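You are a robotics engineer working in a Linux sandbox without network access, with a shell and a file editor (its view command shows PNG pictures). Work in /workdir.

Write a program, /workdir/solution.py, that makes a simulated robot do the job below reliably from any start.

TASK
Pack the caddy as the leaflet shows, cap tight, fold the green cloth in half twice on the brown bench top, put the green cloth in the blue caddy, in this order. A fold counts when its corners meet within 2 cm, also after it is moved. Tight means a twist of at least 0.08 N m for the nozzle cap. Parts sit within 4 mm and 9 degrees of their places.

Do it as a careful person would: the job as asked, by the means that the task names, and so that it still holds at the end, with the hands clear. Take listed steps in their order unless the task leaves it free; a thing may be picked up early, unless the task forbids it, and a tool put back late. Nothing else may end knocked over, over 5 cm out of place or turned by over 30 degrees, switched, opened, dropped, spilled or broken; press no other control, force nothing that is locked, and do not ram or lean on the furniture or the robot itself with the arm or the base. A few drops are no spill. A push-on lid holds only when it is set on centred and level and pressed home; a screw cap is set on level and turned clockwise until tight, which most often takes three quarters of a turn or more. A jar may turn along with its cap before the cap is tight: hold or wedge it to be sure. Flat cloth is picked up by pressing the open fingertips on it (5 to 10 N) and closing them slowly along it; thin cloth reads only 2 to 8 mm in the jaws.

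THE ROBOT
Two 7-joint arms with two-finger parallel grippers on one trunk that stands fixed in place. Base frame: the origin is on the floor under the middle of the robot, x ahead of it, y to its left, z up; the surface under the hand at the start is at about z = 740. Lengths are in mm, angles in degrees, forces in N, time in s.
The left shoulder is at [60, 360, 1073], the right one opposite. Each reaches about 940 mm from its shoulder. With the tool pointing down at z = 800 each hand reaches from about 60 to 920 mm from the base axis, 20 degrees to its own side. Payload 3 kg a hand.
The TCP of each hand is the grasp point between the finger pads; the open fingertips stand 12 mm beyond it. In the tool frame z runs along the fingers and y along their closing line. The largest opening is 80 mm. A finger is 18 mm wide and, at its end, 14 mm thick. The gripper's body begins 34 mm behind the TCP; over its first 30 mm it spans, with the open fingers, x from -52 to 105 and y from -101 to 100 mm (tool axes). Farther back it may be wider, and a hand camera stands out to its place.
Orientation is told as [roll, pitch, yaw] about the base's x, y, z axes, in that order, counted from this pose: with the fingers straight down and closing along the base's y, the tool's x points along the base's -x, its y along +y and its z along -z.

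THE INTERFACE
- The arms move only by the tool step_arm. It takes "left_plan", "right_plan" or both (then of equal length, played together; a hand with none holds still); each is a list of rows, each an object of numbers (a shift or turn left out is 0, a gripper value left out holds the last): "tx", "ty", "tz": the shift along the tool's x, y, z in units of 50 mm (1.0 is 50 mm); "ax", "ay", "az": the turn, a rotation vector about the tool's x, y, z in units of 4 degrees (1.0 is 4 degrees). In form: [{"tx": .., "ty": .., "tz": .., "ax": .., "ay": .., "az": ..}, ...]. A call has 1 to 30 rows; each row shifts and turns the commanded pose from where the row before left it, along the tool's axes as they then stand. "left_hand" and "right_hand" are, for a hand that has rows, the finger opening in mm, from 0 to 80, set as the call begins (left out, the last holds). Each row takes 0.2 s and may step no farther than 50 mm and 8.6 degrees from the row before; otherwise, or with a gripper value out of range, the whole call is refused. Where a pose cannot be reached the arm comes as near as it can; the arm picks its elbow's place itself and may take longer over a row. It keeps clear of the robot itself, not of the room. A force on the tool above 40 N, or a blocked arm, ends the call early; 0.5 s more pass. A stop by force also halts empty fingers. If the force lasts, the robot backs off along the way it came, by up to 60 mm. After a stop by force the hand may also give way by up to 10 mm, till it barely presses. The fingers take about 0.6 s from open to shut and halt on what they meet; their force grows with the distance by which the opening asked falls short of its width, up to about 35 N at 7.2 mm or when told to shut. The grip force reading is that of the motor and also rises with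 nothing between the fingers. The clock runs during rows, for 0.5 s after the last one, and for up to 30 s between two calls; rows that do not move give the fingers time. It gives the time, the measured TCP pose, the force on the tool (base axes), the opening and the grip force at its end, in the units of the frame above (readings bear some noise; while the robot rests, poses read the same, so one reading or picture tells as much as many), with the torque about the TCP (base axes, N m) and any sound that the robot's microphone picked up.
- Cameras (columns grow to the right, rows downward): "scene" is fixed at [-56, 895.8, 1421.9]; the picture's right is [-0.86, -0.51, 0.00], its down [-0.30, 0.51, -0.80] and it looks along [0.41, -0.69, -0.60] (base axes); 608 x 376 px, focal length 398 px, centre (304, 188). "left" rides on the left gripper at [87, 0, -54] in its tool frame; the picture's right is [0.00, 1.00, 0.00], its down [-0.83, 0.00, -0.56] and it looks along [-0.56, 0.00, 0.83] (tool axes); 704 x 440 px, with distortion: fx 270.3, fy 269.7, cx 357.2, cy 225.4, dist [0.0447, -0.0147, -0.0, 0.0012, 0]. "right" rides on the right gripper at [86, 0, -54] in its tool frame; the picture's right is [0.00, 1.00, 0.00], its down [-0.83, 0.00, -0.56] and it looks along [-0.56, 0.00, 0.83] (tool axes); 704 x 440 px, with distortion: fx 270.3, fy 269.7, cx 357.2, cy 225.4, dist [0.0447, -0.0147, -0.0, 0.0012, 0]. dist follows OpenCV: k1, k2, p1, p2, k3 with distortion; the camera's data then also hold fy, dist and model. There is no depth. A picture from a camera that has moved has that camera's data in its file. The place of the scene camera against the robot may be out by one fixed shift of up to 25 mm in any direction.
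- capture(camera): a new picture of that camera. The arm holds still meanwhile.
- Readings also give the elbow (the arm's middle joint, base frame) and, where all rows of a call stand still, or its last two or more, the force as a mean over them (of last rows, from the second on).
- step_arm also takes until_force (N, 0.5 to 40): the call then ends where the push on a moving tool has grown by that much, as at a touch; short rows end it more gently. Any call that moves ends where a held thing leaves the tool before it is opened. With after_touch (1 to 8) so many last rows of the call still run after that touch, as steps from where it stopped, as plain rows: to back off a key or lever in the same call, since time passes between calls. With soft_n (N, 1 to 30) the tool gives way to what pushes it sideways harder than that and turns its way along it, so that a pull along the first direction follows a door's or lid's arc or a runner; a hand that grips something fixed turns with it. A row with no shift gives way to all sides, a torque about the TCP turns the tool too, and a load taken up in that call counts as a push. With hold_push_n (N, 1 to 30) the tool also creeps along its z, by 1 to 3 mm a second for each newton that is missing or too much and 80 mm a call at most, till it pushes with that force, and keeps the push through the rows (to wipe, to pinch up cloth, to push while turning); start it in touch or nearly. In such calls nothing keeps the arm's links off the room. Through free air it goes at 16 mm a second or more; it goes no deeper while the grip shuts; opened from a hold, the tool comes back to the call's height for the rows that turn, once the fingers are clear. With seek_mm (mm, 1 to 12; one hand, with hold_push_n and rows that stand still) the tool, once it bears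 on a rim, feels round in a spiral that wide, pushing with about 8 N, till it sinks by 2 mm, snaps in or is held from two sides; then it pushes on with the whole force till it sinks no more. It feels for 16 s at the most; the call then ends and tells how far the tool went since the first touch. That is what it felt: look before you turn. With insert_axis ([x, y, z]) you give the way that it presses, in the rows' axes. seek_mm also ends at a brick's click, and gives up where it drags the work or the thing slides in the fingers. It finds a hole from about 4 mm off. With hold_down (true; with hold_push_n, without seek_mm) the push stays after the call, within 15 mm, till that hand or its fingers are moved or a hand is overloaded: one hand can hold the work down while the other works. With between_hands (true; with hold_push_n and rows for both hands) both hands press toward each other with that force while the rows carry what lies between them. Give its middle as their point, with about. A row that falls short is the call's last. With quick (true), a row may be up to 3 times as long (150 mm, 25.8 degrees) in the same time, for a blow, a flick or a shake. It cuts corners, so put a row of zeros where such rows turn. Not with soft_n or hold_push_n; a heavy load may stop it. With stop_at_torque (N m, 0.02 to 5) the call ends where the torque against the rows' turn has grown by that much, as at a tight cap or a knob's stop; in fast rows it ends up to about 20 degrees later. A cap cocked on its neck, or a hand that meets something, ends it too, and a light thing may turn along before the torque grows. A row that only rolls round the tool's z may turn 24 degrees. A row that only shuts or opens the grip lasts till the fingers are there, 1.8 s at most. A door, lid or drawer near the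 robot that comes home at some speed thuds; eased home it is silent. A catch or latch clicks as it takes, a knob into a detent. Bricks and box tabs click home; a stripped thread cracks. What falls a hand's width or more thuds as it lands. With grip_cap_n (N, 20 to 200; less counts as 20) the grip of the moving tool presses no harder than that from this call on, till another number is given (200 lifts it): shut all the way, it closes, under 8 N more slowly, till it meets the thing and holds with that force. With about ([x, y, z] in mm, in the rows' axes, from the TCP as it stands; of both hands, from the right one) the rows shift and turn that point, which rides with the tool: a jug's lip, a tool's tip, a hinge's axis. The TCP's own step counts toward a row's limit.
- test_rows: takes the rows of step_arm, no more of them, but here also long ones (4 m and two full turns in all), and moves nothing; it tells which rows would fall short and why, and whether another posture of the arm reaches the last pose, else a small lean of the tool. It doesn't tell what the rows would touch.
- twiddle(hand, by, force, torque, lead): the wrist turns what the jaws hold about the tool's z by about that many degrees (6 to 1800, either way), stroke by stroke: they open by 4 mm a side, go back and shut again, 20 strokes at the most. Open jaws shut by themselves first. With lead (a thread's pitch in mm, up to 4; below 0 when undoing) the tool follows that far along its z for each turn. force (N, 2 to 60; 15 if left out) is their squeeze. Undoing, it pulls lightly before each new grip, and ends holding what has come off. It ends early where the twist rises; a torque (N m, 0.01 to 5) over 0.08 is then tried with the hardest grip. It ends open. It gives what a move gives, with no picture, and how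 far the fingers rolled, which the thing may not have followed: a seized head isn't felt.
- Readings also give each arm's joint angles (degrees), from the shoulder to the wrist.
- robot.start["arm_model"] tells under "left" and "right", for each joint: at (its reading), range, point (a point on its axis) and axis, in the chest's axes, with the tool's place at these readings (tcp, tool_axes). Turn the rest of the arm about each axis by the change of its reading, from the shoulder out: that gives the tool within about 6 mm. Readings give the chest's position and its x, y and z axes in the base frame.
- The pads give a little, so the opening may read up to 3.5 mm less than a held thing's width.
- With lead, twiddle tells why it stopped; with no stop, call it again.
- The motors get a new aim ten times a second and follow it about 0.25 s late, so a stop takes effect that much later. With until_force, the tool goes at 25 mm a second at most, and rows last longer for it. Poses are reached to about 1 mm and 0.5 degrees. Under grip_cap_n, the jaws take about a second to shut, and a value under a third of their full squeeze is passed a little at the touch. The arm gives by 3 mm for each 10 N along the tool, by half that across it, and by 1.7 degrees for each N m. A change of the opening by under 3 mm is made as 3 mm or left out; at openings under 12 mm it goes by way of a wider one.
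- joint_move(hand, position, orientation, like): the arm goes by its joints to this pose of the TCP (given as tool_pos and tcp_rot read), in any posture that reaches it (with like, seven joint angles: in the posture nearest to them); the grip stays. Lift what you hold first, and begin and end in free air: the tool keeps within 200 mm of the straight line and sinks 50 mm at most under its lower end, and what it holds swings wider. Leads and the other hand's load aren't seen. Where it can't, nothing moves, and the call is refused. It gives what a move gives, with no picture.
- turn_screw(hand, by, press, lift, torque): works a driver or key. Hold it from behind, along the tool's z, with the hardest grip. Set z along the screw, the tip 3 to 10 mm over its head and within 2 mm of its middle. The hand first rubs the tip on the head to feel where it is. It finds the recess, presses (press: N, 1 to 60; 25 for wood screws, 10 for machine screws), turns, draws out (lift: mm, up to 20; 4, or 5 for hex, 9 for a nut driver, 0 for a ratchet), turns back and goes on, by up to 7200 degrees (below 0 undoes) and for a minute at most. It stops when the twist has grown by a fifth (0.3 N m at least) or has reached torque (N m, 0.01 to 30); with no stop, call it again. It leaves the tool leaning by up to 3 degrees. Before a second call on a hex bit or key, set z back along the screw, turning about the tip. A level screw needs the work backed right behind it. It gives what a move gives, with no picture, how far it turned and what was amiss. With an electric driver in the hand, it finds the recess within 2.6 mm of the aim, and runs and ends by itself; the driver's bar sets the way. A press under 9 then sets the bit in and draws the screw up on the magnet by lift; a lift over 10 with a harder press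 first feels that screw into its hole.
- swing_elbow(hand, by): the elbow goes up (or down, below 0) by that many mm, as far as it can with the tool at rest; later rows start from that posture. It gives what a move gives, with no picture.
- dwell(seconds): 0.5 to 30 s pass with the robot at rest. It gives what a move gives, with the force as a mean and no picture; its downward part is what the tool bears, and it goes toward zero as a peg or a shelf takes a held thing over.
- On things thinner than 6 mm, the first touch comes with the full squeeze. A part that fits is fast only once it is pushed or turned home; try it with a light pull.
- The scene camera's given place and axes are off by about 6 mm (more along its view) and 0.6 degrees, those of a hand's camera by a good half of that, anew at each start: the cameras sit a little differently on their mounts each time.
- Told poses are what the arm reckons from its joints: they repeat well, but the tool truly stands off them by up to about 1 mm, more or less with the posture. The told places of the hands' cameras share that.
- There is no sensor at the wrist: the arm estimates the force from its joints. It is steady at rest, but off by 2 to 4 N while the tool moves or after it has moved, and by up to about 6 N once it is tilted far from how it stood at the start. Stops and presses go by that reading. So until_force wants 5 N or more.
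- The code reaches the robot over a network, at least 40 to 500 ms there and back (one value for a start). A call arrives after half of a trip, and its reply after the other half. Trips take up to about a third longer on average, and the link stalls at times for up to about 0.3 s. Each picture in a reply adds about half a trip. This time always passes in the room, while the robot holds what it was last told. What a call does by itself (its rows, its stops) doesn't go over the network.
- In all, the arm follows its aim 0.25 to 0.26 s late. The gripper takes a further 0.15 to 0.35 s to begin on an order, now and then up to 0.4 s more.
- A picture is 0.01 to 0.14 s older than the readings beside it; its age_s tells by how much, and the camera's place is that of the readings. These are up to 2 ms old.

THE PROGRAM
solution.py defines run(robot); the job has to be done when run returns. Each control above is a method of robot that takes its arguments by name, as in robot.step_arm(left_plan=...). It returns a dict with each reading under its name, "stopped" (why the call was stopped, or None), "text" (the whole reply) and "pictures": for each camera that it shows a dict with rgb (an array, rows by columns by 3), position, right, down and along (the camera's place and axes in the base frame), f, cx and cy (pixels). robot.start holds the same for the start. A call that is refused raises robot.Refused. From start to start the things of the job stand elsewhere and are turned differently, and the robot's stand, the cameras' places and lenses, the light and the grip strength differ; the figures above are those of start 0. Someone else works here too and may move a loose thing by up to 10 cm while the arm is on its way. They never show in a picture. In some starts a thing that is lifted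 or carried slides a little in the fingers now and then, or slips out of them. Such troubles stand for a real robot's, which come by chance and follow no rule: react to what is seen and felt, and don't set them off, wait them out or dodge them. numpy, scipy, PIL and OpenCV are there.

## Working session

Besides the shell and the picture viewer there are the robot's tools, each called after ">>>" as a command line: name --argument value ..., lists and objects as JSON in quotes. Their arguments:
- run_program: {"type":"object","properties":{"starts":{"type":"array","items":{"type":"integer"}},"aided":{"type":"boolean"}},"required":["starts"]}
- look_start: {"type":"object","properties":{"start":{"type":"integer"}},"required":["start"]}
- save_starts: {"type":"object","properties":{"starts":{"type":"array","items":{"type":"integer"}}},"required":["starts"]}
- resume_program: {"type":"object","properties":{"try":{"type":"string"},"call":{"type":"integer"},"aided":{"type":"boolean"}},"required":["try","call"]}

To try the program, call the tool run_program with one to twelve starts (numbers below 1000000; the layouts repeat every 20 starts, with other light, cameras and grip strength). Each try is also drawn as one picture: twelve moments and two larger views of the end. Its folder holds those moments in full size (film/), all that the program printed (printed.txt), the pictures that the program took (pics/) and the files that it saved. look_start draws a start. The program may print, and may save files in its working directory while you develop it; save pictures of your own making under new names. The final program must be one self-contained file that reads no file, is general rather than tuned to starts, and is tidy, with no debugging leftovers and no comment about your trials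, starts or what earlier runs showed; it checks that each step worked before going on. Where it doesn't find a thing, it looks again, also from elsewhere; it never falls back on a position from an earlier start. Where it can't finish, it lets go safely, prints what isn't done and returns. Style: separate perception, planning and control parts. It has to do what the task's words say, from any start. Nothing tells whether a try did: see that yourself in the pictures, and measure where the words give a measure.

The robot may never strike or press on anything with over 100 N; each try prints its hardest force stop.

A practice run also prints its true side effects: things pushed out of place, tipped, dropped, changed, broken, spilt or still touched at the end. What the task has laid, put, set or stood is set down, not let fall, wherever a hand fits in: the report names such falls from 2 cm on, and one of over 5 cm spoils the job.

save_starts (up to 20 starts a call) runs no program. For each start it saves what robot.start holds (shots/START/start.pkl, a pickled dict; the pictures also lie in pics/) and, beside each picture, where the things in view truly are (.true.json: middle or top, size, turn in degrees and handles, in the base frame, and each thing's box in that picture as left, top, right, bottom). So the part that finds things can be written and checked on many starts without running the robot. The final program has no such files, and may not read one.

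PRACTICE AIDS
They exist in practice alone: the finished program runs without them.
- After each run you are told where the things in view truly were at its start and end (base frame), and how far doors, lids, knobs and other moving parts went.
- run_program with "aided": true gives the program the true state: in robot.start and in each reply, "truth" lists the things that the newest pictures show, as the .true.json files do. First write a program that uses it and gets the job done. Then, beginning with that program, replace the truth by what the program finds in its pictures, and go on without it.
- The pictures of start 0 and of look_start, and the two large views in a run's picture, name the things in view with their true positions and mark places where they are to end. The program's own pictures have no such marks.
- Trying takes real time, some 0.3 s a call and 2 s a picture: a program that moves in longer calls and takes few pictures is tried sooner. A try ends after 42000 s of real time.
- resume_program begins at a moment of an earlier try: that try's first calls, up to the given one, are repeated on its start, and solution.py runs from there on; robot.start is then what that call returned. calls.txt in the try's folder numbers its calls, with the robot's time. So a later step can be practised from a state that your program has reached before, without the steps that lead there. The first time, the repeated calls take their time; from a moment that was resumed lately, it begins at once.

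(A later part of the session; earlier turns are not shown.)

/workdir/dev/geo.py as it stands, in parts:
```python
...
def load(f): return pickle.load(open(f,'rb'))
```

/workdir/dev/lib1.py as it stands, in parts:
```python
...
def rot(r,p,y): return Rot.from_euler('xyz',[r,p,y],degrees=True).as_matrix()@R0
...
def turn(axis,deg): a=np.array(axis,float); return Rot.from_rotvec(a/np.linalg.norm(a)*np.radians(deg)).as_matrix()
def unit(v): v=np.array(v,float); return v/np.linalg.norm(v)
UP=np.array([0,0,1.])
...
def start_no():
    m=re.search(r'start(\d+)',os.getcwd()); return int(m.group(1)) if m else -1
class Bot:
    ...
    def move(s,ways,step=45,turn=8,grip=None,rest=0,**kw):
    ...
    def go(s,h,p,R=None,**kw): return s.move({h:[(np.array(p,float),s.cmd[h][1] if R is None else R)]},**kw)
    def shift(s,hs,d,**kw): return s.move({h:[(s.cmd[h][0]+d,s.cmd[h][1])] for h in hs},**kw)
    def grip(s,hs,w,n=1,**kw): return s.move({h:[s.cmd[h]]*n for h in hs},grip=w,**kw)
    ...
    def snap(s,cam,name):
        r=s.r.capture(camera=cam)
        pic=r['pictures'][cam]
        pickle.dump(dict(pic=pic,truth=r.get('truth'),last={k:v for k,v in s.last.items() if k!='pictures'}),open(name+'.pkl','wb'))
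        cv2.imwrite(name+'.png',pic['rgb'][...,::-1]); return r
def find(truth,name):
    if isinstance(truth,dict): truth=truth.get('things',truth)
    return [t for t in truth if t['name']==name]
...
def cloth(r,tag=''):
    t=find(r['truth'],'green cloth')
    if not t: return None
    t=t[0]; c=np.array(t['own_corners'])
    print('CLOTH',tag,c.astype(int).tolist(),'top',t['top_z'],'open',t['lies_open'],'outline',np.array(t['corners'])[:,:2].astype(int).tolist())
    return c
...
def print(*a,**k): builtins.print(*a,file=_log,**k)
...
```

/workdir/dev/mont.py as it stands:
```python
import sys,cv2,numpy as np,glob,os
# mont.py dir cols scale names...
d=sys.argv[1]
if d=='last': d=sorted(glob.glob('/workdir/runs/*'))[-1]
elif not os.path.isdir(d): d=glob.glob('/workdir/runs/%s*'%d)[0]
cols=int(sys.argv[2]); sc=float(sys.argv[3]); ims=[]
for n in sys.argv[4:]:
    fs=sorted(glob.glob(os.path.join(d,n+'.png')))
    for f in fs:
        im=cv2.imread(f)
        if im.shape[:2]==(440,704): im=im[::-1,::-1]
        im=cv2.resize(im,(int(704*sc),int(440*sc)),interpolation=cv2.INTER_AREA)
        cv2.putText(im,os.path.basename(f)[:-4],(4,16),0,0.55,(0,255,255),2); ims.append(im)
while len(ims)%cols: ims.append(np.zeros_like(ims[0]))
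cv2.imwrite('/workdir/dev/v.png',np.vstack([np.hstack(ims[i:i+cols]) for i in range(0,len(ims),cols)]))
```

View /workdir/dev/v.png

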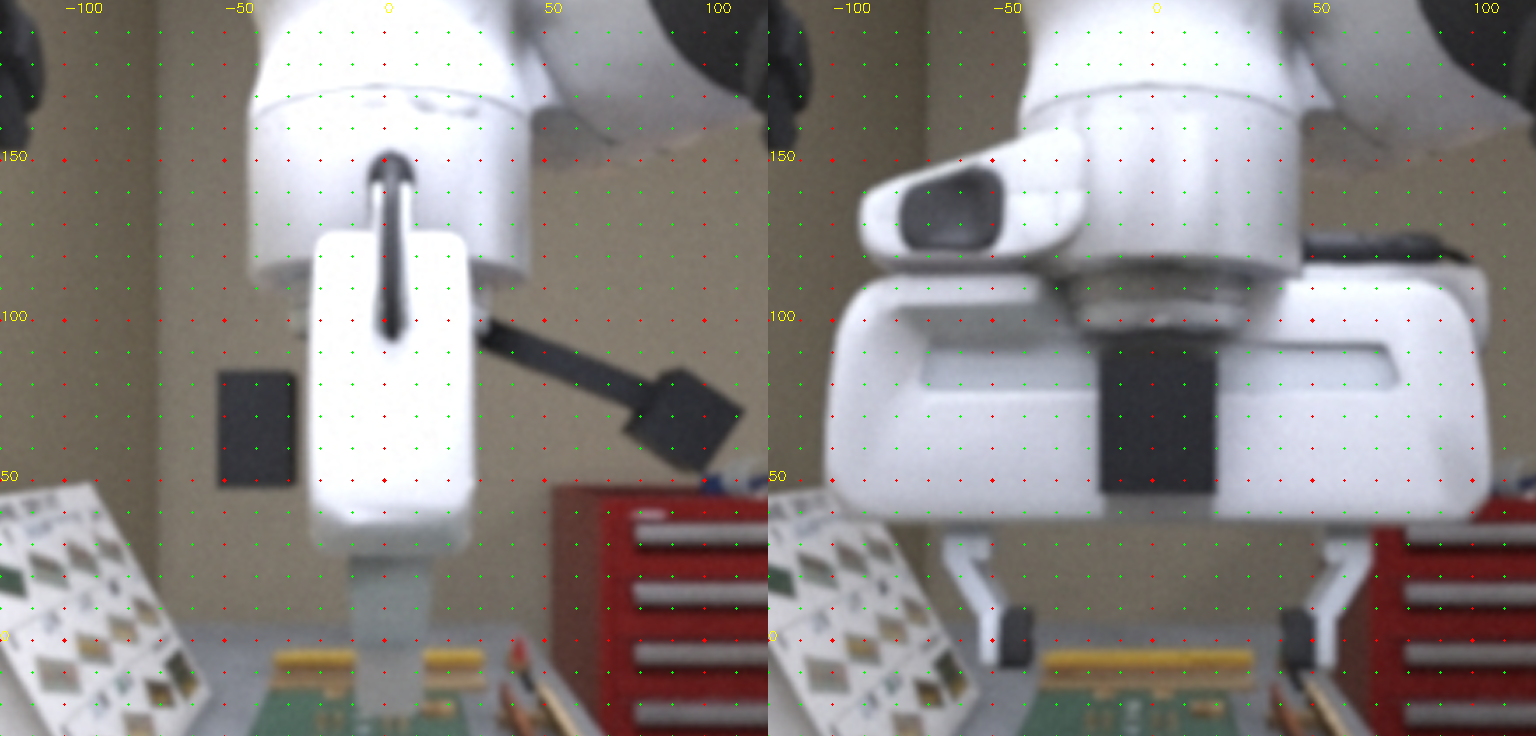

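```bash
cd /workdir
python3 - <<'E'
import json,glob,numpy as np
for s in range(20):
    T={}
    for f in glob.glob('shots/%d/pics/*.true.json'%s):
        for t in json.load(open(f))['things']:
            k=t['name']+str(t.get('centre',t.get('top'))) if t['name']=='clamp pad' else t['name']+('T' if 'top' in t else '')
            T[k]=t
    c=T.get('blue caddyT'); cx,cy=c['top'][0],c['top'][1]-35
    cl=T['green cloth']; o=np.array(cl['own_corners'])[:,:2]
    def rel(t): return '(%d,%d y%d%s)'%(t['centre'][0]-cx,t['centre'][1]-cy,t['yaw'],'' if t['tilt']==0 else ' L')
    print(s,int(cx),int(cy),'cloth',(o-[cx,cy]).astype(int).tolist(),'bot',rel(T['square bottle']) if 'square bottle' in T else '','cap',rel(T['nozzle cap']) if 'nozzle cap' in T else '','pads',[rel(t) for k,t in T.items() if k.startswith('clamp pad')],'leaf',rel(T['leaflet']) if 'leaflet' in T else '')
E
```

```text
0 420 -60 cloth [[-121, 572], [-158, 252], [242, 202], [278, 522]] bot (321,-263 y-169) cap (181,-103 y-84 L) pads ['(-119,-264 y-11)', '(184,-220 y-74)'] leaf (373,36 y-90)
1 570 -110 cloth [[-152, 568], [-129, 248], [273, 272], [250, 592]] bot (208,-191 y-111) cap (230,-89 y-70 L) pads ['(129,-213 y32)', '(-112,-251 y-160)'] leaf 
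2 570 -110 cloth [[-123, 575], [-146, 255], [255, 220], [278, 541]] bot (184,-185 y16) cap (267,-99 y55 L) pads ['(-58,-210 y-90)', '(-102,-262 y146)'] leaf 
3 520 -110 cloth [[-157, 531], [-99, 215], [298, 284], [239, 600]] bot (189,-72 y178) cap (237,-184 y-111 L) pads ['(3,-172 y5)', '(-103,-210 y-90)'] leaf 
4 470 -160 cloth [[-95, 596], [-137, 278], [261, 220], [304, 539]] bot (219,-90 y81) cap (176,-178 y26 L) pads ['(-43,-256 y-167)', '(81,-247 y-173)'] leaf (391,-31 y-92)
5 520 -160 cloth [[-161, 514], [-74, 205], [315, 308], [228, 618]] bot (166,-205 y-167) cap (89,-205 y-21 L) pads ['(215,-93 y56)', '(-160,-160 y-119)'] leaf 
6 520 -60 cloth [[-134, 613], [-171, 294], [228, 243], [265, 562]] bot (151,-206 y62) cap (229,-141 y-135 L) pads ['(240,-228 y-23)', '(42,-289 y22 L)'] leaf 
7 470 -210 cloth [[-118, 526], [-101, 205], [301, 221], [285, 542]] bot (211,-214 y-179) cap (192,-122 y-161 L) pads ['(-158,-176 y-76)', '(194,-59 y138)'] leaf 
8 520 -110 cloth [[-140, 565], [-129, 243], [273, 252], [263, 573]] bot (102,-218 y139) cap (183,-199 y-151 L) pads ['(-58,-210 y-90)', '(-103,-210 y-90)'] leaf 
9 520 -210 cloth [[-137, 532], [-164, 212], [237, 173], [264, 494]] bot (228,-136 y155) cap (96,-189 y-90 L) pads ['(154,-228 y41)', '(-159,-187 y22)'] leaf 
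10 570 -210 cloth [[-171, 528], [-164, 206], [239, 211], [231, 532]] bot (223,-199 y-164) cap (142,-258 y66 L) pads ['(-139,-171 y11)', '(-155,-232 y-144)'] leaf 
11 570 -210 cloth [[-170, 527], [-159, 206], [243, 215], [232, 537]] bot (219,-202 y-131) cap (181,-113 y134 L) pads ['(146,-188 y-13)', '(-134,-176 y10)'] leaf 
12 470 -110 cloth [[-117, 625], [-156, 306], [243, 253], [282, 572]] bot (182,-189 y121) cap (187,-95 y-156 L) pads ['(-58,-210 y-90)', '(-103,-210 y-90)'] leaf 
13 570 -160 cloth [[-86, 554], [-87, 232], [316, 227], [315, 549]] bot (159,-200 y-165) cap (245,-219 y-36 L) pads ['(176,-69 y-59)', '(-24,-260 y-79)'] leaf 
14 620 -160 cloth [[-142, 542], [-171, 222], [230, 181], [259, 502]] bot (201,-163 y-71) cap (128,-218 y-21 L) pads ['(21,-249 y3)', '(-151,-189 y117)'] leaf 
15 570 -60 cloth [[-131, 569], [-172, 250], [227, 195], [268, 514]] bot (159,-213 y113) cap (223,-72 y25 L) pads ['(-148,-194 y-122)', '(-109,-260 y-52)'] leaf 
16 470 -110 cloth [[-161, 569], [-109, 252], [289, 313], [237, 630]] bot (203,-82 y-25) cap (229,-154 y116 L) pads ['(143,-227 y-174)', '(47,-258 y-24)'] leaf 
17 520 -210 cloth [[-127, 580], [-173, 262], [225, 200], [271, 518]] bot (202,-219 y172) cap (118,-207 y-26 L) pads ['(-58,-210 y-90)', '(14,-253 y-143)'] leaf (378,19 y-88)
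18 470 -110 cloth [[-113, 535], [-104, 214], [299, 221], [289, 543]] bot (243,-155 y-124) cap (126,-229 y-90 L) pads ['(73,-192 y-109)', '(-146,-184 y119)'] leaf (391,-35 y-89)
19 520 -160 cloth [[-113, 547], [-96, 226], [306, 242], [290, 563]] bot (215,-198 y-120) cap (41,-261 y-34 L) pads ['(207,-135 y-18)', '(-137,-262 y156)'] leaf (380,-23 y-85)
```

```bash
cd /workdir; cat > dev/e9.py <<'E'
def tool(yaw,tilt=0):
    """tilt about the closing line; positive: the hand leans toward its camera's side"""
    R=rot(0,0,yaw); return turn(R[:,1],-tilt)@R
def yaw_to(b,h,p,yaw,tilt=0):
    y0,t0=b.yaw[h],b.tilt[h]; p0=b.cmd[h][0]; b.yaw[h]=yaw; b.tilt[h]=tilt
    return [(p0+(p-p0)*k/6,tool(y0+(yaw-y0)*k/6,t0+(tilt-t0)*k/6)) for k in range(1,7)]
def touch(b,hs):
    for h in hs: b.go(h,b.cmd[h][0]-UP*20,step=1.5,until_force=5)
def pinch(b,spots,tag,op=40,F=7,z0=762,**kw):
    hs=list(spots)
    b.move({h:yaw_to(b,h,np.array([*spots[h][0][:2],860.]),*spots[h][1:]) for h in hs},grip=op)
    b.move({h:[(np.array([*spots[h][0][:2],z]),b.cmd[h][1]) for z in (785,z0)] for h in hs})
    touch(b,hs)
    b.grip(hs,0,n=5,hold_push_n=F,**kw)
    print('PINCH',tag,[b.last[h+'_grip_width'] for h in hs])
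    for h in hs: b.snap(h,tag+h[0])
def pair(b,poses,**kw):
    d=b.cmd['left'][0]-b.cmd['right'][0]; W=np.linalg.norm(d[:2]); a0=np.degrees(np.arctan2(d[1],d[0]))
    p0=b.cmd['right'][0]; ways={h:[] for h in H}; R={h:b.cmd[h][1] for h in H}; ap=a0
    for p,a in poses:
        p=np.array(p,float); n=int(max(1,np.ceil(abs(a-ap)/5)))
        for k in range(1,n+1):
            q=p0+(p-p0)*k/n; ak=ap+(a-ap)*k/n; T=turn(UP,ak-a0)
            ways['right'].append((q,T@R['right'])); ways['left'].append((q+turn(UP,ak)@[W,0,0],T@R['left']))
        p0,ap=p,a
    for h in H: b.yaw[h]+=ap-a0
    b.move(ways,**kw)
def heading(b):
    d=b.cmd['left'][0]-b.cmd['right'][0]; return np.degrees(np.arctan2(d[1],d[0]))
def both(b,tag):
    b.snap('left',tag+'l'); return cloth(b.snap('right',tag+'r'),tag)
def release(b,tag,mode,out,op=40):
    if mode=='air': b.grip(H,op)
    else:
        touch(b,H)
        if mode=='press': b.grip(H,op,n=5,hold_push_n=4)
        if mode=='plain': b.grip(H,op,n=3)
        if mode=='shift': b.move({h:[(b.cmd[h][0]+out*20*k/5,b.cmd[h][1]) for k in (0,0,1,2,3,4,5)] for h in H},grip=op)
    both(b,tag+'o')
    b.shift(H,UP*110); return both(b,tag)
def run(robot):
    b=Bot(robot); b.yaw={h:0 for h in H}; b.tilt={h:0 for h in H}
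    n=start_no()//20
    mode,off,op2,F2=[('press',31,40,7),('plain',31,40,10),('shift',45,60,7),('air',14,40,15),('press',31,60,10),('plain',31,50,5)][n]
    A,B,C,D=cloth(robot.start); idx=[0,1,2,3]
    cad=[t for t in find(robot.start['truth'],'blue caddy') if 'top' in t][0]['top']; cx,cy=cad[0],cad[1]-35
    ex=unit(C-B); ey=np.cross(UP,ex); th=np.degrees(np.arctan2(ex[1],ex[0]))
    IN,SIDE=31,16
    pinch(b,{'right':(B+ey*IN+ex*SIDE,th),'left':(C+ey*IN-ex*SIDE,th)},'a0')
    x0=max(cx-140,410); x1=x0+160; yc=cy+205
    hang=320-IN-20+12
    p=b.cmd['right'][0]; a=heading(b)
    pair(b,[([p[0],p[1],830],a),([min(p[0],380),max(p[1],yc),740+hang+30],a),([x1+20,yc+SIDE,740+hang+30],90)],step=30,rest=2)
    pair(b,[([x1-40,yc+SIDE,740+hang-10],90),([x0-15,yc+SIDE,740+hang-165],90)],step=20)
    A,B,C,D=both(b,'a3')
    tg={'right':A+[-off,SIDE,0],'left':D+[-off,-SIDE,0]}
    b.move({h:[(np.array([tg[h][0]+dx,tg[h][1],z]),b.cmd[h][1]) for dx,z in ((-90,835),(-40,795),(0,765))] for h in H},step=20)
    both(b,'a4')
    A,B,C,D=release(b,'a5',mode,np.array([1.,0,0]))
    print('FOLD1',mode,B-A,C-D)
    far=(A+B)/2; ey=unit((C+D)/2-far); ex=np.cross(ey,UP); th=np.degrees(np.arctan2(ex[1],ex[0]))
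    far=far+ey*abs((A-B)@ey)/2; farx=far-ex*abs((A-B)@ex)/2
    b.shift(['right'],np.array([-100,0,0]))
    IN=op2/2+11
    pinch(b,{'right':(far+ey*IN-ex*(155-SIDE),th,12),'left':(farx+ey*IN-ex*SIDE,th-180,12)},'b0',op2,F2,766)
    p=b.cmd['right'][0]; a=heading(b)
    pair(b,[([p[0],p[1]+20,830],a)],step=20); both(b,'b1')
    hang=400-IN-op2/2+12
    pair(b,[([x0+SIDE,yc+40,740+hang+30],0),([x0+SIDE,yc-20,740+hang+30],0)],step=30,rest=2)
    both(b,'b2')
E
cat dev/lib1.py dev/e9.py > solution.py
```

```text
(no output)
```

>>> run_program --starts '[0,20,40,60,80,100]' --aided true

```text
start 0: the program ran to its end; ended at 78 s after 38 calls; force stops 0; side effects: none; picture: runs/011_start0/film.png
truly, at the start (base frame, mm): square bottle middle [741.0, -323.0, 795.0], turned -169.0 degrees; round brush middle [453.0, -270.0, 808.0], turned -90.0 degrees; flat pencil middle [407.0, -270.0, 806.0], turned -90.0 degrees; clamp pad middle [301.0, -324.0, 770.0], turned -11.0 degrees; clamp pad middle [604.0, -280.0, 770.0], turned -74.0 degrees; nozzle cap middle [601.0, -163.0, 755.0], turned -84.0 degrees; green cloth middle [484.0, 323.0, 741.0], its own corners [[299.0, 512.0, 741.0], [262.0, 192.0, 741.0], [662.0, 142.0, 741.0], [698.0, 462.0, 741.0]], 100% lying open; brown bench top top [595.0, 135.0, 740.0], turned -90.0 degrees; blue caddy top [420.0, -25.0, 746.0], turned -90.0 degrees; tip block middle [563.0, -390.0, 760.0], turned -90.0 degrees; root block middle [578.0, -465.0, 757.0], turned -90.0 degrees; green rib middle [371.0, -372.0, 761.0], turned -90.0 degrees; blue caddy middle [420.0, -60.0, 761.0], turned -90.0 degrees; leaflet middle [793.0, -24.0, 873.0], turned -90.0 degrees; black rib middle [366.0, -409.0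, 761.0], turned -90.0 degrees; hinge bracket middle [548.0, -520.0, 754.0], turned -90.0 degrees
truly, at the end (base frame, mm): square bottle middle [741.0, -323.0, 795.0], turned -169.0 degrees; round brush middle [453.0, -270.0, 808.0], turned -90.0 degrees; flat pencil middle [407.0, -270.0, 806.0], turned -90.0 degrees; clamp pad middle [301.0, -324.0, 770.0], turned -11.0 degrees; clamp pad middle [604.0, -280.0, 770.0], turned -74.0 degrees; nozzle cap middle [601.0, -163.0, 755.0], turned -84.0 degrees; green cloth middle [488.0, 343.0, 744.0], its own corners [[546.0, 134.0, 741.0], [500.0, 142.0, 743.0], [569.0, 529.0, 743.0], [572.0, 534.0, 741.0]], 47% lying open; brown bench top top [595.0, 135.0, 740.0], turned -90.0 degrees; blue caddy top [420.0, -25.0, 746.0], turned -90.0 degrees; leaflet middle [793.0, -24.0, 873.0], turned -90.0 degrees; blue caddy middle [420.0, -60.0, 761.0], turned -90.0 degrees

start 20: the program ran to its end; ended at 69 s after 38 calls; force stops 0; side effects: none; picture: runs/011_start20/film.png
truly, at the start (base frame, mm): square bottle middle [741.0, -323.0, 795.0], turned -169.0 degrees; round brush middle [453.0, -270.0, 808.0], turned -90.0 degrees; flat pencil middle [407.0, -270.0, 806.0], turned -90.0 degrees; clamp pad middle [301.0, -324.0, 770.0], turned -11.0 degrees; clamp pad middle [604.0, -280.0, 770.0], turned -74.0 degrees; nozzle cap middle [601.0, -163.0, 755.0], turned -84.0 degrees; green cloth middle [484.0, 323.0, 741.0], its own corners [[299.0, 512.0, 741.0], [262.0, 192.0, 741.0], [662.0, 142.0, 741.0], [698.0, 462.0, 741.0]], 100% lying open; brown bench top top [595.0, 135.0, 740.0], turned -90.0 degrees; blue caddy top [420.0, -25.0, 746.0], turned -90.0 degrees; tip block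 middle [563.0, -390.0, 760.0], turned -90.0 degrees; leaflet middle [793.0, -24.0, 873.0], turned -90.0 degrees; root block middle [578.0, -465.0, 757.0], turned -90.0 degrees; blue caddy middle [420.0, -60.0, 761.0], turned -90.0 degrees; hinge bracket middle [548.0, -520.0, 754.0], turned -90.0 degrees; green rib middle [371.0, -372.0, 761.0], turned -90.0 degrees; black rib middle [366.0, -409.0, 761.0], turned -90.0 degrees
truly, at the end (base frame, mm): square bottle middle [741.0, -323.0, 795.0], turned -169.0 degrees; round brush middle [453.0, -270.0, 808.0], turned -90.0 degrees; flat pencil middle [407.0, -270.0, 806.0], turned -90.0 degrees; clamp pad middle [604.0, -280.0, 770.0], turned -74.0 degrees; nozzle cap middle [601.0, -163.0, 755.0], turned -84.0 degrees; green cloth middle [492.0, 346.0, 743.0], its own corners [[553.0, 140.0, 741.0], [512.0, 148.0, 743.0], [534.0, 540.0, 743.0], [566.0, 540.0, 741.0]], 47% lying open; blue caddy top [420.0, -25.0, 746.0], turned -90.0 degrees; blue caddy middle [420.0, -60.0, 761.0], turned -90.0 degrees; leaflet middle [793.0, -24.0, 873.0], turned -90.0 degrees

start 40: the program ran to its end; ended at 67 s after 38 calls; force stops 0; side effects: none; picture: runs/011_start40/film.png
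truly, at the start (base frame, mm): square bottle middle [741.0, -323.0, 795.0], turned -169.0 degrees; round brush middle [453.0, -270.0, 808.0], turned -90.0 degrees; flat pencil middle [407.0, -270.0, 806.0], turned -90.0 degrees; clamp pad middle [301.0, -324.0, 770.0], turned -11.0 degrees; clamp pad middle [604.0, -280.0, 770.0], turned -74.0 degrees; nozzle cap middle [601.0, -163.0, 755.0], turned -84.0 degrees; green cloth middle [484.0, 323.0, 741.0], its own corners [[299.0, 512.0, 741.0], [262.0, 192.0, 741.0], [662.0, 142.0, 741.0], [698.0, 462.0, 741.0]], 100% lying open; brown bench top top [595.0, 135.0, 740.0], turned -90.0 degrees; blue caddy top [420.0, -25.0, 746.0], turned -90.0 degrees; blue caddy middle [420.0, -60.0, 761.0], turned -90.0 degrees; leaflet middle [793.0, -24.0, 873.0], turned -90.0 degrees; tip block middle [563.0, -390.0, 760.0], turned -90.0 degrees; green rib middle [371.0, -372.0, 761.0], turned -90.0 degrees; black rib middle [366.0, -409.0, 761.0], turned -90.0 degrees; red rib middle [377.0, -446.0, 761.0], turned -90.0 degrees; root block middle [578.0, -465.0, 757.0], turned -90.0 degrees
truly, at the end (base frame, mm): square bottle middle [741.0, -323.0, 795.0], turned -169.0 degrees; round brush middle [453.0, -270.0, 808.0], turned -90.0 degrees; flat pencil middle [407.0, -270.0, 806.0], turned -90.0 degrees; clamp pad middle [301.0, -324.0, 770.0], turned -11.0 degrees; clamp pad middle [604.0, -280.0, 770.0], turned -74.0 degrees; nozzle cap middle [601.0, -163.0, 755.0], turned -84.0 degrees; green cloth middle [491.0, 345.0, 744.0], its own corners [[567.0, 137.0, 741.0], [521.0, 145.0, 743.0], [568.0, 532.0, 743.0], [574.0, 538.0, 741.0]], 50% lying open; brown bench top top [595.0, 135.0, 740.0], turned -90.0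 degrees; blue caddy top [420.0, -25.0, 746.0], turned -90.0 degrees; blue caddy middle [420.0, -60.0, 761.0], turned -90.0 degrees; leaflet middle [793.0, -24.0, 873.0], turned -90.0 degrees

start 60: the program ran to its end; ended at 63 s after 36 calls; force stops 1, the hardest at 40 N; side effects: wk cloth is still touched; picture: runs/011_start60/film.png
truly, at the start (base frame, mm): square bottle middle [741.0, -323.0, 795.0], turned -169.0 degrees; round brush middle [453.0, -270.0, 808.0], turned -90.0 degrees; flat pencil middle [407.0, -270.0, 806.0], turned -90.0 degrees; clamp pad middle [301.0, -324.0, 770.0], turned -11.0 degrees; clamp pad middle [604.0, -280.0, 770.0], turned -74.0 degrees; nozzle cap middle [601.0, -163.0, 755.0], turned -84.0 degrees; green cloth middle [484.0, 323.0, 741.0], its own corners [[299.0, 512.0, 741.0], [262.0, 192.0, 741.0], [662.0, 142.0, 741.0], [698.0, 462.0, 741.0]], 100% lying open; brown bench top top [595.0, 135.0, 740.0], turned -90.0 degrees; blue caddy top [420.0, -25.0, 746.0], turned -90.0 degrees; tip block middle [563.0, -390.0, 760.0], turned -90.0 degrees; root block middle [578.0, -465.0, 757.0], turned -90.0 degrees; leaflet middle [793.0, -24.0, 873.0], turned -90.0 degrees; hinge bracket middle [548.0, -520.0, 754.0], turned -90.0 degrees; blue caddy middle [420.0, -60.0, 761.0], turned -90.0 degrees; green rib middle [371.0, -372.0, 761.0], turned -90.0 degrees; black rib middle [366.0, -409.0, 761.0], turned -90.0 degrees
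truly, at the end (base frame, mm): square bottle middle [741.0, -323.0, 795.0], turned -169.0 degrees; round brush middle [453.0, -270.0, 808.0], turned -90.0 degrees; flat pencil middle [407.0, -270.0, 806.0], turned -90.0 degrees; clamp pad middle [301.0, -324.0, 770.0], turned -11.0 degrees; clamp pad middle [604.0, -280.0, 770.0], turned -74.0 degrees; nozzle cap middle [601.0, -163.0, 755.0], turned -84.0 degrees; green cloth middle [562.0, 131.0, 905.0], its own corners [[515.0, 155.0, 866.0], [529.0, 84.0, 1104.0], [579.0, 101.0, 766.0], [616.0, 200.0, 741.0]], 15% lying open; blue caddy top [420.0, -25.0, 746.0], turned -90.0 degrees; leaflet middle [793.0, -24.0, 873.0], turned -90.0 degrees; blue caddy middle [420.0, -60.0, 761.0], turned -90.0 degrees

start 80: the program ran to its end; ended at 70 s after 38 calls; force stops 0; side effects: wk cloth is still touched; picture: runs/011_start80/film.png
truly, at the start (base frame, mm): square bottle middle [740.0, -323.0, 795.0], turned -169.0 degrees; round brush middle [453.0, -270.0, 808.0], turned -90.0 degrees; flat pencil middle [407.0, -270.0, 806.0], turned -90.0 degrees; clamp pad middle [301.0, -324.0, 770.0], turned -11.0 degrees; clamp pad middle [603.0, -280.0, 770.0], turned -74.0 degrees; nozzle cap middle [601.0, -163.0, 755.0], turned -84.0 degrees; green cloth middle [484.0, 323.0, 741.0], its own corners [[299.0, 512.0, 741.0], [262.0, 192.0, 741.0], [662.0, 142.0, 741.0], [698.0, 461.0, 741.0]], 100% lying open; brown bench top top [595.0, 135.0, 740.0], turned -90.0 degrees; blue caddy top [420.0, -25.0, 746.0], turned -90.0 degrees; blue caddy middle [420.0, -60.0, 761.0], turned -90.0 degrees; tip block middle [562.0, -391.0, 760.0], turned -90.0 degrees; green rib middle [371.0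, -372.0, 761.0], turned -90.0 degrees; black rib middle [366.0, -409.0, 761.0], turned -90.0 degrees; leaflet middle [793.0, -25.0, 873.0], turned -90.0 degrees; root block middle [578.0, -465.0, 757.0], turned -90.0 degrees; red rib middle [376.0, -446.0, 761.0], turned -90.0 degrees
truly, at the end (base frame, mm): square bottle middle [740.0, -323.0, 795.0], turned -169.0 degrees; round brush middle [453.0, -270.0, 808.0], turned -90.0 degrees; flat pencil middle [407.0, -270.0, 806.0], turned -90.0 degrees; clamp pad middle [301.0, -324.0, 770.0], turned -11.0 degrees; clamp pad middle [603.0, -280.0, 770.0], turned -74.0 degrees; nozzle cap middle [601.0, -163.0, 755.0], turned -84.0 degrees; green cloth middle [530.0, 138.0, 956.0], its own corners [[591.0, 104.0, 1059.0], [556.0, 89.0, 1083.0], [611.0, 163.0, 778.0], [582.0, 142.0, 762.0]], 9% lying open; brown bench top top [595.0, 135.0, 740.0], turned -90.0 degrees; blue caddy top [420.0, -25.0, 746.0], turned -90.0 degrees; leaflet middle [793.0, -25.0, 873.0], turned -90.0 degrees; blue caddy middle [420.0, -60.0, 761.0], turned -90.0 degrees

start 100: the program ran to its end; ended at 63 s after 38 calls; force stops 0; side effects: none; picture: runs/011_start100/film.png
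truly, at the start (base frame, mm): square bottle middle [741.0, -323.0, 795.0], turned -169.0 degrees; round brush middle [453.0, -270.0, 808.0], turned -90.0 degrees; flat pencil middle [407.0, -270.0, 806.0], turned -90.0 degrees; clamp pad middle [301.0, -324.0, 770.0], turned -11.0 degrees; clamp pad middle [604.0, -280.0, 770.0], turned -74.0 degrees; nozzle cap middle [601.0, -163.0, 755.0], turned -84.0 degrees; green cloth middle [484.0, 323.0, 741.0], its own corners [[299.0, 512.0, 741.0], [262.0, 192.0, 741.0], [662.0, 142.0, 741.0], [698.0, 462.0, 741.0]], 100% lying open; brown bench top top [595.0, 135.0, 740.0], turned -90.0 degrees; blue caddy top [420.0, -25.0, 746.0], turned -90.0 degrees; tip block middle [563.0, -390.0, 760.0], turned -90.0 degrees; root block middle [578.0, -465.0, 757.0], turned -90.0 degrees; blue caddy middle [420.0, -60.0, 761.0], turned -90.0 degrees; green rib middle [371.0, -372.0, 761.0], turned -90.0 degrees; leaflet middle [793.0, -24.0, 873.0], turned -90.0 degrees; black rib middle [366.0, -409.0, 761.0], turned -90.0 degrees; hinge bracket middle [548.0, -520.0, 754.0], turned -90.0 degrees
truly, at the end (base frame, mm): square bottle middle [741.0, -323.0, 795.0], turned -169.0 degrees; round brush middle [453.0, -270.0, 808.0], turned -90.0 degrees; flat pencil middle [407.0, -270.0, 806.0], turned -90.0 degrees; clamp pad middle [301.0, -324.0, 770.0], turned -11.0 degrees; clamp pad middle [604.0, -280.0, 770.0], turned -74.0 degrees; nozzle cap middle [601.0, -163.0, 755.0], turned -84.0 degrees; green cloth middle [485.0, 342.0, 745.0], its own corners [[540.0, 138.0, 741.0], [504.0, 146.0, 743.0], [546.0, 532.0, 743.0], [559.0, 535.0, 741.0]], 47% lying open; blue caddy top [420.0, -25.0, 746.0], turned -90.0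 degrees; blue caddy middle [420.0, -60.0, 761.0], turned -90.0 degrees; leaflet middle [793.0, -24.0, 873.0], turned -90.0 degrees
```

```bash
cd /workdir; for d in runs/011_*; do echo $d; grep -E "FOLD|PINCH|CLOTH (a4|a5|b)|TXT.*reach" $d/log.txt | sed 's/outline.*//' | cut -c1-200; done
```

```text
runs/011_start0
PINCH a0 [2.8, 2.8]
CLOTH a4 [[564, 137, 741], [521, 140, 742], [552, 535, 743], [567, 537, 741]] top 766.0 open 0.48 
CLOTH a5o [[543, 135, 741], [501, 141, 742], [568, 531, 742], [572, 535, 741]] top 763.0 open 0.47 
CLOTH a5 [[546, 134, 741], [500, 142, 743], [569, 529, 743], [572, 534, 741]] top 765.0 open 0.47 
FOLD1 press [-46.   8.   2.] [-3. -5.  2.]
   TXT ['left hand out of reach, approached as far as the arm can: row 6 (row 6: the arm would meet the other arm; short by 10.0 mm and 8.0 degrees)']
   TXT ['left hand out of reach, approached as far as the arm can: row 1 (row 1: the arm would meet the other arm; short by 22.0 mm and 0.0 degrees)']
PINCH b0 [0.0, 0.0]
   TXT ['right hand out of reach, approached as far as the arm can: row 1 (row 1: the arm would meet the other arm; short by 16.0 mm and 0.0 degrees)']
CLOTH b1 [[546, 134, 741], [500, 142, 743], [569, 529, 743], [572, 534, 741]] top 765.0 open 0.47 
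CLOTH b2 [[546, 134, 741], [500, 142, 743], [569, 529, 743], [572, 534, 741]] top 765.0 open 0.47 
runs/011_start100
PINCH a0 [2.2, 2.2]
CLOTH a4 [[561, 140, 741], [528, 145, 742], [533, 537, 742], [559, 540, 741]] top 771.0 open 0.47 
CLOTH a5o [[537, 143, 741], [505, 149, 742], [546, 532, 743], [559, 535, 741]] top 772.0 open 0.46 
CLOTH a5 [[540, 139, 741], [504, 147, 743], [546, 532, 743], [559, 535, 741]] top 772.0 open 0.46 
FOLD1 plain [-36.   8.   2.] [-13.  -3.   2.]
   TXT ['left hand out of reach, approached as far as the arm can: row 3 (row 3: the arm would meet the other arm; short by 11.0 mm and 0.0 degrees)']
PINCH b0 [0.0, 0.0]
CLOTH b1 [[540, 138, 741], [504, 146, 743], [546, 532, 743], [559, 535, 741]] top 772.0 open 0.47 
CLOTH b2 [[540, 138, 741], [504, 146, 743], [546, 532, 743], [559, 535, 741]] top 772.0 open 0.47 
runs/011_start20
PINCH a0 [3.1, 2.7]
CLOTH a4 [[570, 143, 741], [530, 147, 742], [538, 541, 741], [567, 542, 741]] top 767.0 open 0.48 
CLOTH a5o [[550, 143, 741], [511, 147, 742], [534, 540, 743], [566, 540, 741]] top 757.0 open 0.47 
CLOTH a5 [[553, 140, 741], [512, 148, 743], [534, 540, 743], [566, 540, 741]] top 757.0 open 0.47 
FOLD1 plain [-41.   8.   2.] [-32.   0.   2.]
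   TXT ['left hand out of reach, approached as far as the arm can: row 2 (row 2: the arm would meet the other arm; short by 11.0 mm and 0.0 degrees)']
PINCH b0 [0.0, 0.0]
   TXT ['right hand out of reach, approached as far as the arm can: row 1 (row 1: the arm would meet the other arm; short by 4.0 mm and 0.0 degrees)']
CLOTH b1 [[553, 140, 741], [512, 148, 743], [534, 540, 743], [566, 540, 741]] top 757.0 open 0.47 
CLOTH b2 [[553, 140, 741], [512, 148, 743], [534, 540, 743], [566, 540, 741]] top 757.0 open 0.47 
runs/011_start40
PINCH a0 [2.8, 2.8]
CLOTH a4 [[569, 138, 741], [521, 142, 741], [528, 538, 743], [560, 539, 741]] top 769.0 open 0.49 
CLOTH a5o [[567, 137, 741], [521, 145, 743], [568, 534, 742], [574, 538, 741]] top 761.0 open 0.5 
CLOTH a5 [[567, 137, 741], [521, 145, 743], [568, 532, 743], [574, 538, 741]] top 762.0 open 0.5 
FOLD1 shift [-46.   8.   2.] [-6. -6.  2.]
   TXT ['left hand out of reach, approached as far as the arm can: row 5 (row 5: the arm would meet the other arm; short by 4.0 mm and 3.0 degrees)']
   TXT ['left hand out of reach, approached as far as the arm can: row 1 (row 1: the arm would meet the other arm; short by 32.0 mm and 0.0 degrees)']
PINCH b0 [0.0, 0.0]
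   TXT ['right hand out of reach, approached as far as the arm can: row 1 (row 1: the arm would meet the other arm; short by 14.0 mm and 0.0 degrees)']
CLOTH b1 [[567, 137, 741], [521, 145, 743], [568, 532, 743], [574, 538, 741]] top 762.0 open 0.5 
   TXT ['right hand out of reach, approached as far as the arm can: row 4 (row 4: the arm would meet the other arm; short by 18.0 mm and 0.0 degrees)']
CLOTH b2 [[567, 137, 741], [521, 145, 743], [568, 532, 743], [574, 538, 741]] top 762.0 open 0.5 
runs/011_start60
PINCH a0 [2.9, 2.9]
CLOTH a4 [[570, 136, 741], [553, 140, 741], [551, 536, 741], [563, 537, 741]] top 768.0 open 0.46 
CLOTH a5o [[571, 136, 741], [554, 140, 743], [552, 536, 743], [563, 537, 741]] top 773.0 open 0.47 
CLOTH a5 [[571, 136, 741], [554, 140, 743], [552, 536, 743], [563, 537, 741]] top 773.0 open 0.47 
FOLD1 air [-17.   4.   2.] [-11.  -1.   2.]
PINCH b0 [0.0, 2.9]
CLOTH b1 [[574, 137, 741], [573, 156, 802], [554, 531, 743], [566, 531, 741]] top 828.0 open 0.44 
CLOTH b2 [[507, 137, 865], [529, 84, 1104], [591, 103, 765], [616, 200, 741]] top 1125.0 open 0.15 
runs/011_start80
PINCH a0 [2.8, 2.8]
CLOTH a4 [[559, 140, 741], [521, 146, 742], [532, 540, 742], [562, 539, 741]] top 769.0 open 0.47 
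CLOTH a5o [[539, 140, 741], [498, 147, 742], [506, 536, 741], [536, 540, 741]] top 758.0 open 0.47 
CLOTH a5 [[542, 139, 741], [500, 148, 743], [507, 537, 742], [538, 539, 741]] top 758.0 open 0.48 
FOLD1 press [-42.   9.   2.] [-31.  -2.   1.]
PINCH b0 [0.0, 4.8]
CLOTH b1 [[546, 191, 779], [514, 176, 800], [513, 513, 743], [544, 513, 741]] top 842.0 open 0.4 
CLOTH b2 [[591, 104, 1059], [556, 89, 1083], [613, 170, 779], [582, 146, 763]] top 1122.0 open 0.09 
```

```bash
cd /workdir; python3 dev/mont.py 011_start80 3 0.7 'a4*' 'a5l' 'a5r' 'a5ol' 'a5or' 'b0*' 'b1*' 'b2*'; cut -c1-170 runs/011_start80/log.txt | tail -32
```

```text
t 31.1 (264) l [536.2, 525.7, 765.5] [0.2, 0.2, 90.0] e [2.2 1.7 0.5] F [1.6, -0.5, 3.9] w 2.8 9.2 q [ -7  29 -10 134  16  19  60]
t 31.1 (264) r [530.0, 156.7, 764.8] [0.6, 0.5, 90.4] e [-2.  -0.3 -0.2] F [-0.6, -0.4, -2.3] w 2.8 5.9 q [ 28  55  24  86 -28  46 -28]
CLOTH a4 [[559, 140, 741], [521, 146, 742], [532, 540, 742], [562, 539, 741]] top 769.0 open 0.47 outline [[417, 551], [419, 149], [559, 140], [562, 539]]
t 33.8 (296) l [535.4, 524.6, 756.5] [0.3, 0.2, 90.0] e [ 1.4  0.6 11.5] F [0.0, -0.4, 3.0] w 2.8 8.6 q [ -7  30 -10 133  16  18  59]
   STOP stopped in row 9 (left hand): the force on the tool changed by as much as was asked; the commanded pose now lies on the row's line, as far along as th
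t 36.5 (326) r [530.6, 157.0, 755.6] [0.5, 0.4, 90.4] e [-1.4  0.  10.6] F [-0.1, -1.5, 1.0] w 2.8 6.4 q [ 28  56  23  86 -28  45 -28]
   STOP stopped in row 11 (right hand): the force on the tool changed by as much as was asked; the commanded pose now lies on the row's line, as far along as 
t 38.8 (351) l [535.6, 524.4, 756.1] [0.4, 0.2, 90.0] e [ 0.2 -0.2 -0.4] F [1.3, -1.1, 4.6] w 39.6 0.1 q [ -7  30 -10 133  16  18  59]
t 38.8 (351) r [530.5, 156.7, 755.1] [0.6, 0.3, 90.4] e [-0.1 -0.3 -0.5] F [-1.1, 0.9, 3.3] w 40.0 0.5 q [ 28  56  24  86 -28  45 -28]
CLOTH a5o [[539, 140, 741], [498, 147, 742], [506, 536, 741], [536, 540, 741]] top 758.0 open 0.47 outline [[397, 543], [401, 153], [539, 140], [536, 540]]
t 40.4 (365) l [534.5, 524.6, 864.8] [0.3, 0.2, 90.0] e [-1.1  0.2 -1.3] F [0.8, -0.4, -1.1] w 39.6 0.0 q [ -2  14 -17 137   8  31  65]
t 40.4 (365) r [529.4, 156.6, 863.5] [0.5, 0.4, 90.4] e [-1.1 -0.1 -1.6] F [1.8, -1.0, -3.1] w 39.6 0.1 q [ 26  44  27  90 -24  53 -30]
CLOTH a5 [[542, 139, 741], [500, 148, 743], [507, 537, 742], [538, 539, 741]] top 758.0 open 0.48 outline [[397, 543], [401, 153], [542, 139], [538, 539]]
FOLD1 press [-42.   9.   2.] [-31.  -2.   1.]
t 41.7 (370) r [430.0, 155.9, 862.9] [0.3, 0.4, 90.3] e [-0.5 -0.8 -2.2] F [-0.1, -1.6, -0.8] w 39.6 0.0 q [ 27  35  30 107 -23  45 -21]
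t 52.3 (394) r [381.7, 189.0, 857.2] [-0.3, -12.2, 0.0] e [-0.5 -0.4 -2.8] F [-0.8, -0.5, -2.6] w 59.6 0.1 q [ 56  30   5 112 -23  35  79]
t 52.3 (394) l [483.6, 189.8, 859.1] [0.1, -11.7, 179.6] e [-0.6  0.7 -0.9] F [0.6, 1.5, -0.3] w 59.6 0.0 q [ -62   76   86  132  -72   82 -114]
t 53.7 (397) r [381.8, 189.6, 763.8] [-0.3, -12.2, 0.1] e [-0.4  0.2 -2.2] F [0.9, -0.5, -1.7] w 59.6 0.0 q [ 59  42   2 108 -27  27  83]
t 53.7 (397) l [483.4, 189.2, 764.9] [0.2, -11.7, 179.8] e [-0.8  0.1 -1.1] F [0.3, -1.4, 0.1] w 59.6 0.0 q [ -58   81   74  129  -82   76 -113]
t 55.9 (401) r [381.9, 189.0, 753.8] [-0.3, -12.1, 0.1] e [-0.3 -0.4  7.8] F [-0.2, -1.1, 0.1] w 59.6 0.0 q [ 59  43   1 108 -27  26  84]
   STOP stopped in row 8 (right hand): the force on the tool changed by as much as was asked; the commanded pose now lies on the row's line, as far along as t
t 58.3 (415) l [483.5, 189.6, 756.6] [0.2, -11.6, 179.8] e [-0.7  0.5 10.6] F [0.1, 0.6, 1.9] w 59.6 0.0 q [ -58   81   72  129  -83   75 -113]
   STOP stopped in row 9 (left hand): the force on the tool changed by as much as was asked; the commanded pose now lies on the row's line, as far along as th
t 64.6 (472) r [381.6, 189.2, 753.6] [-0.2, -12.0, -0.3] e [-0.3  0.2 -0.2] F [-4.0, -6.1, 9.0] w 0.0 29.9 q [ 59  43   1 108 -27  26  84]
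t 64.6 (472) l [483.8, 189.3, 756.7] [0.1, -11.3, 179.7] e [ 0.3 -0.3  0.1] F [2.6, 0.8, 10.6] w 4.8 6.6 q [ -57   80   72  129  -83   74 -113]
PINCH b0 [0.0, 4.8]
t 66.7 (496) l [483.3, 210.0, 826.8] [0.1, -11.6, 179.6] e [-0.5  0.7 -3.2] F [0.2, -0.3, 1.4] w 3.2 41.6 q [ -65   91   85  132  -83   91 -113]
t 66.7 (496) r [382.4, 209.4, 826.4] [-0.3, -12.2, -0.4] e [ 0.8  0.2 -3.6] F [-0.5, -1.8, -2.6] w 0.0 29.6 q [ 58  36   4 106 -24  34  81]
CLOTH b1 [[546, 191, 779], [514, 176, 800], [513, 513, 743], [544, 513, 741]] top 842.0 open 0.4 outline [[401, 525], [438, 166], [546, 191], [544, 513]]
t 70.2 (532) l [529.9, 125.0, 1107.0] [0.2, -11.6, 179.6] e [ 1.7  0.  -4. ] F [-0.2, -0.7, -0.2] w 3.2 40.6 q [ -44   74  110  105  -57  109 -111]
t 70.2 (532) r [425.9, 125.6, 1107.8] [-0.3, -12.1, -0.4] e [-0.1  0.6 -3.2] F [0.4, -2.0, -1.0] w 0.0 29.6 q [ 50   5   6 108 -12  60  62]
CLOTH b2 [[591, 104, 1059], [556, 89, 1083], [613, 170, 779], [582, 146, 763]] top 1122.0 open 0.09 outline [[478, 182], [469, 95], [591, 104], [604, 181]]
```

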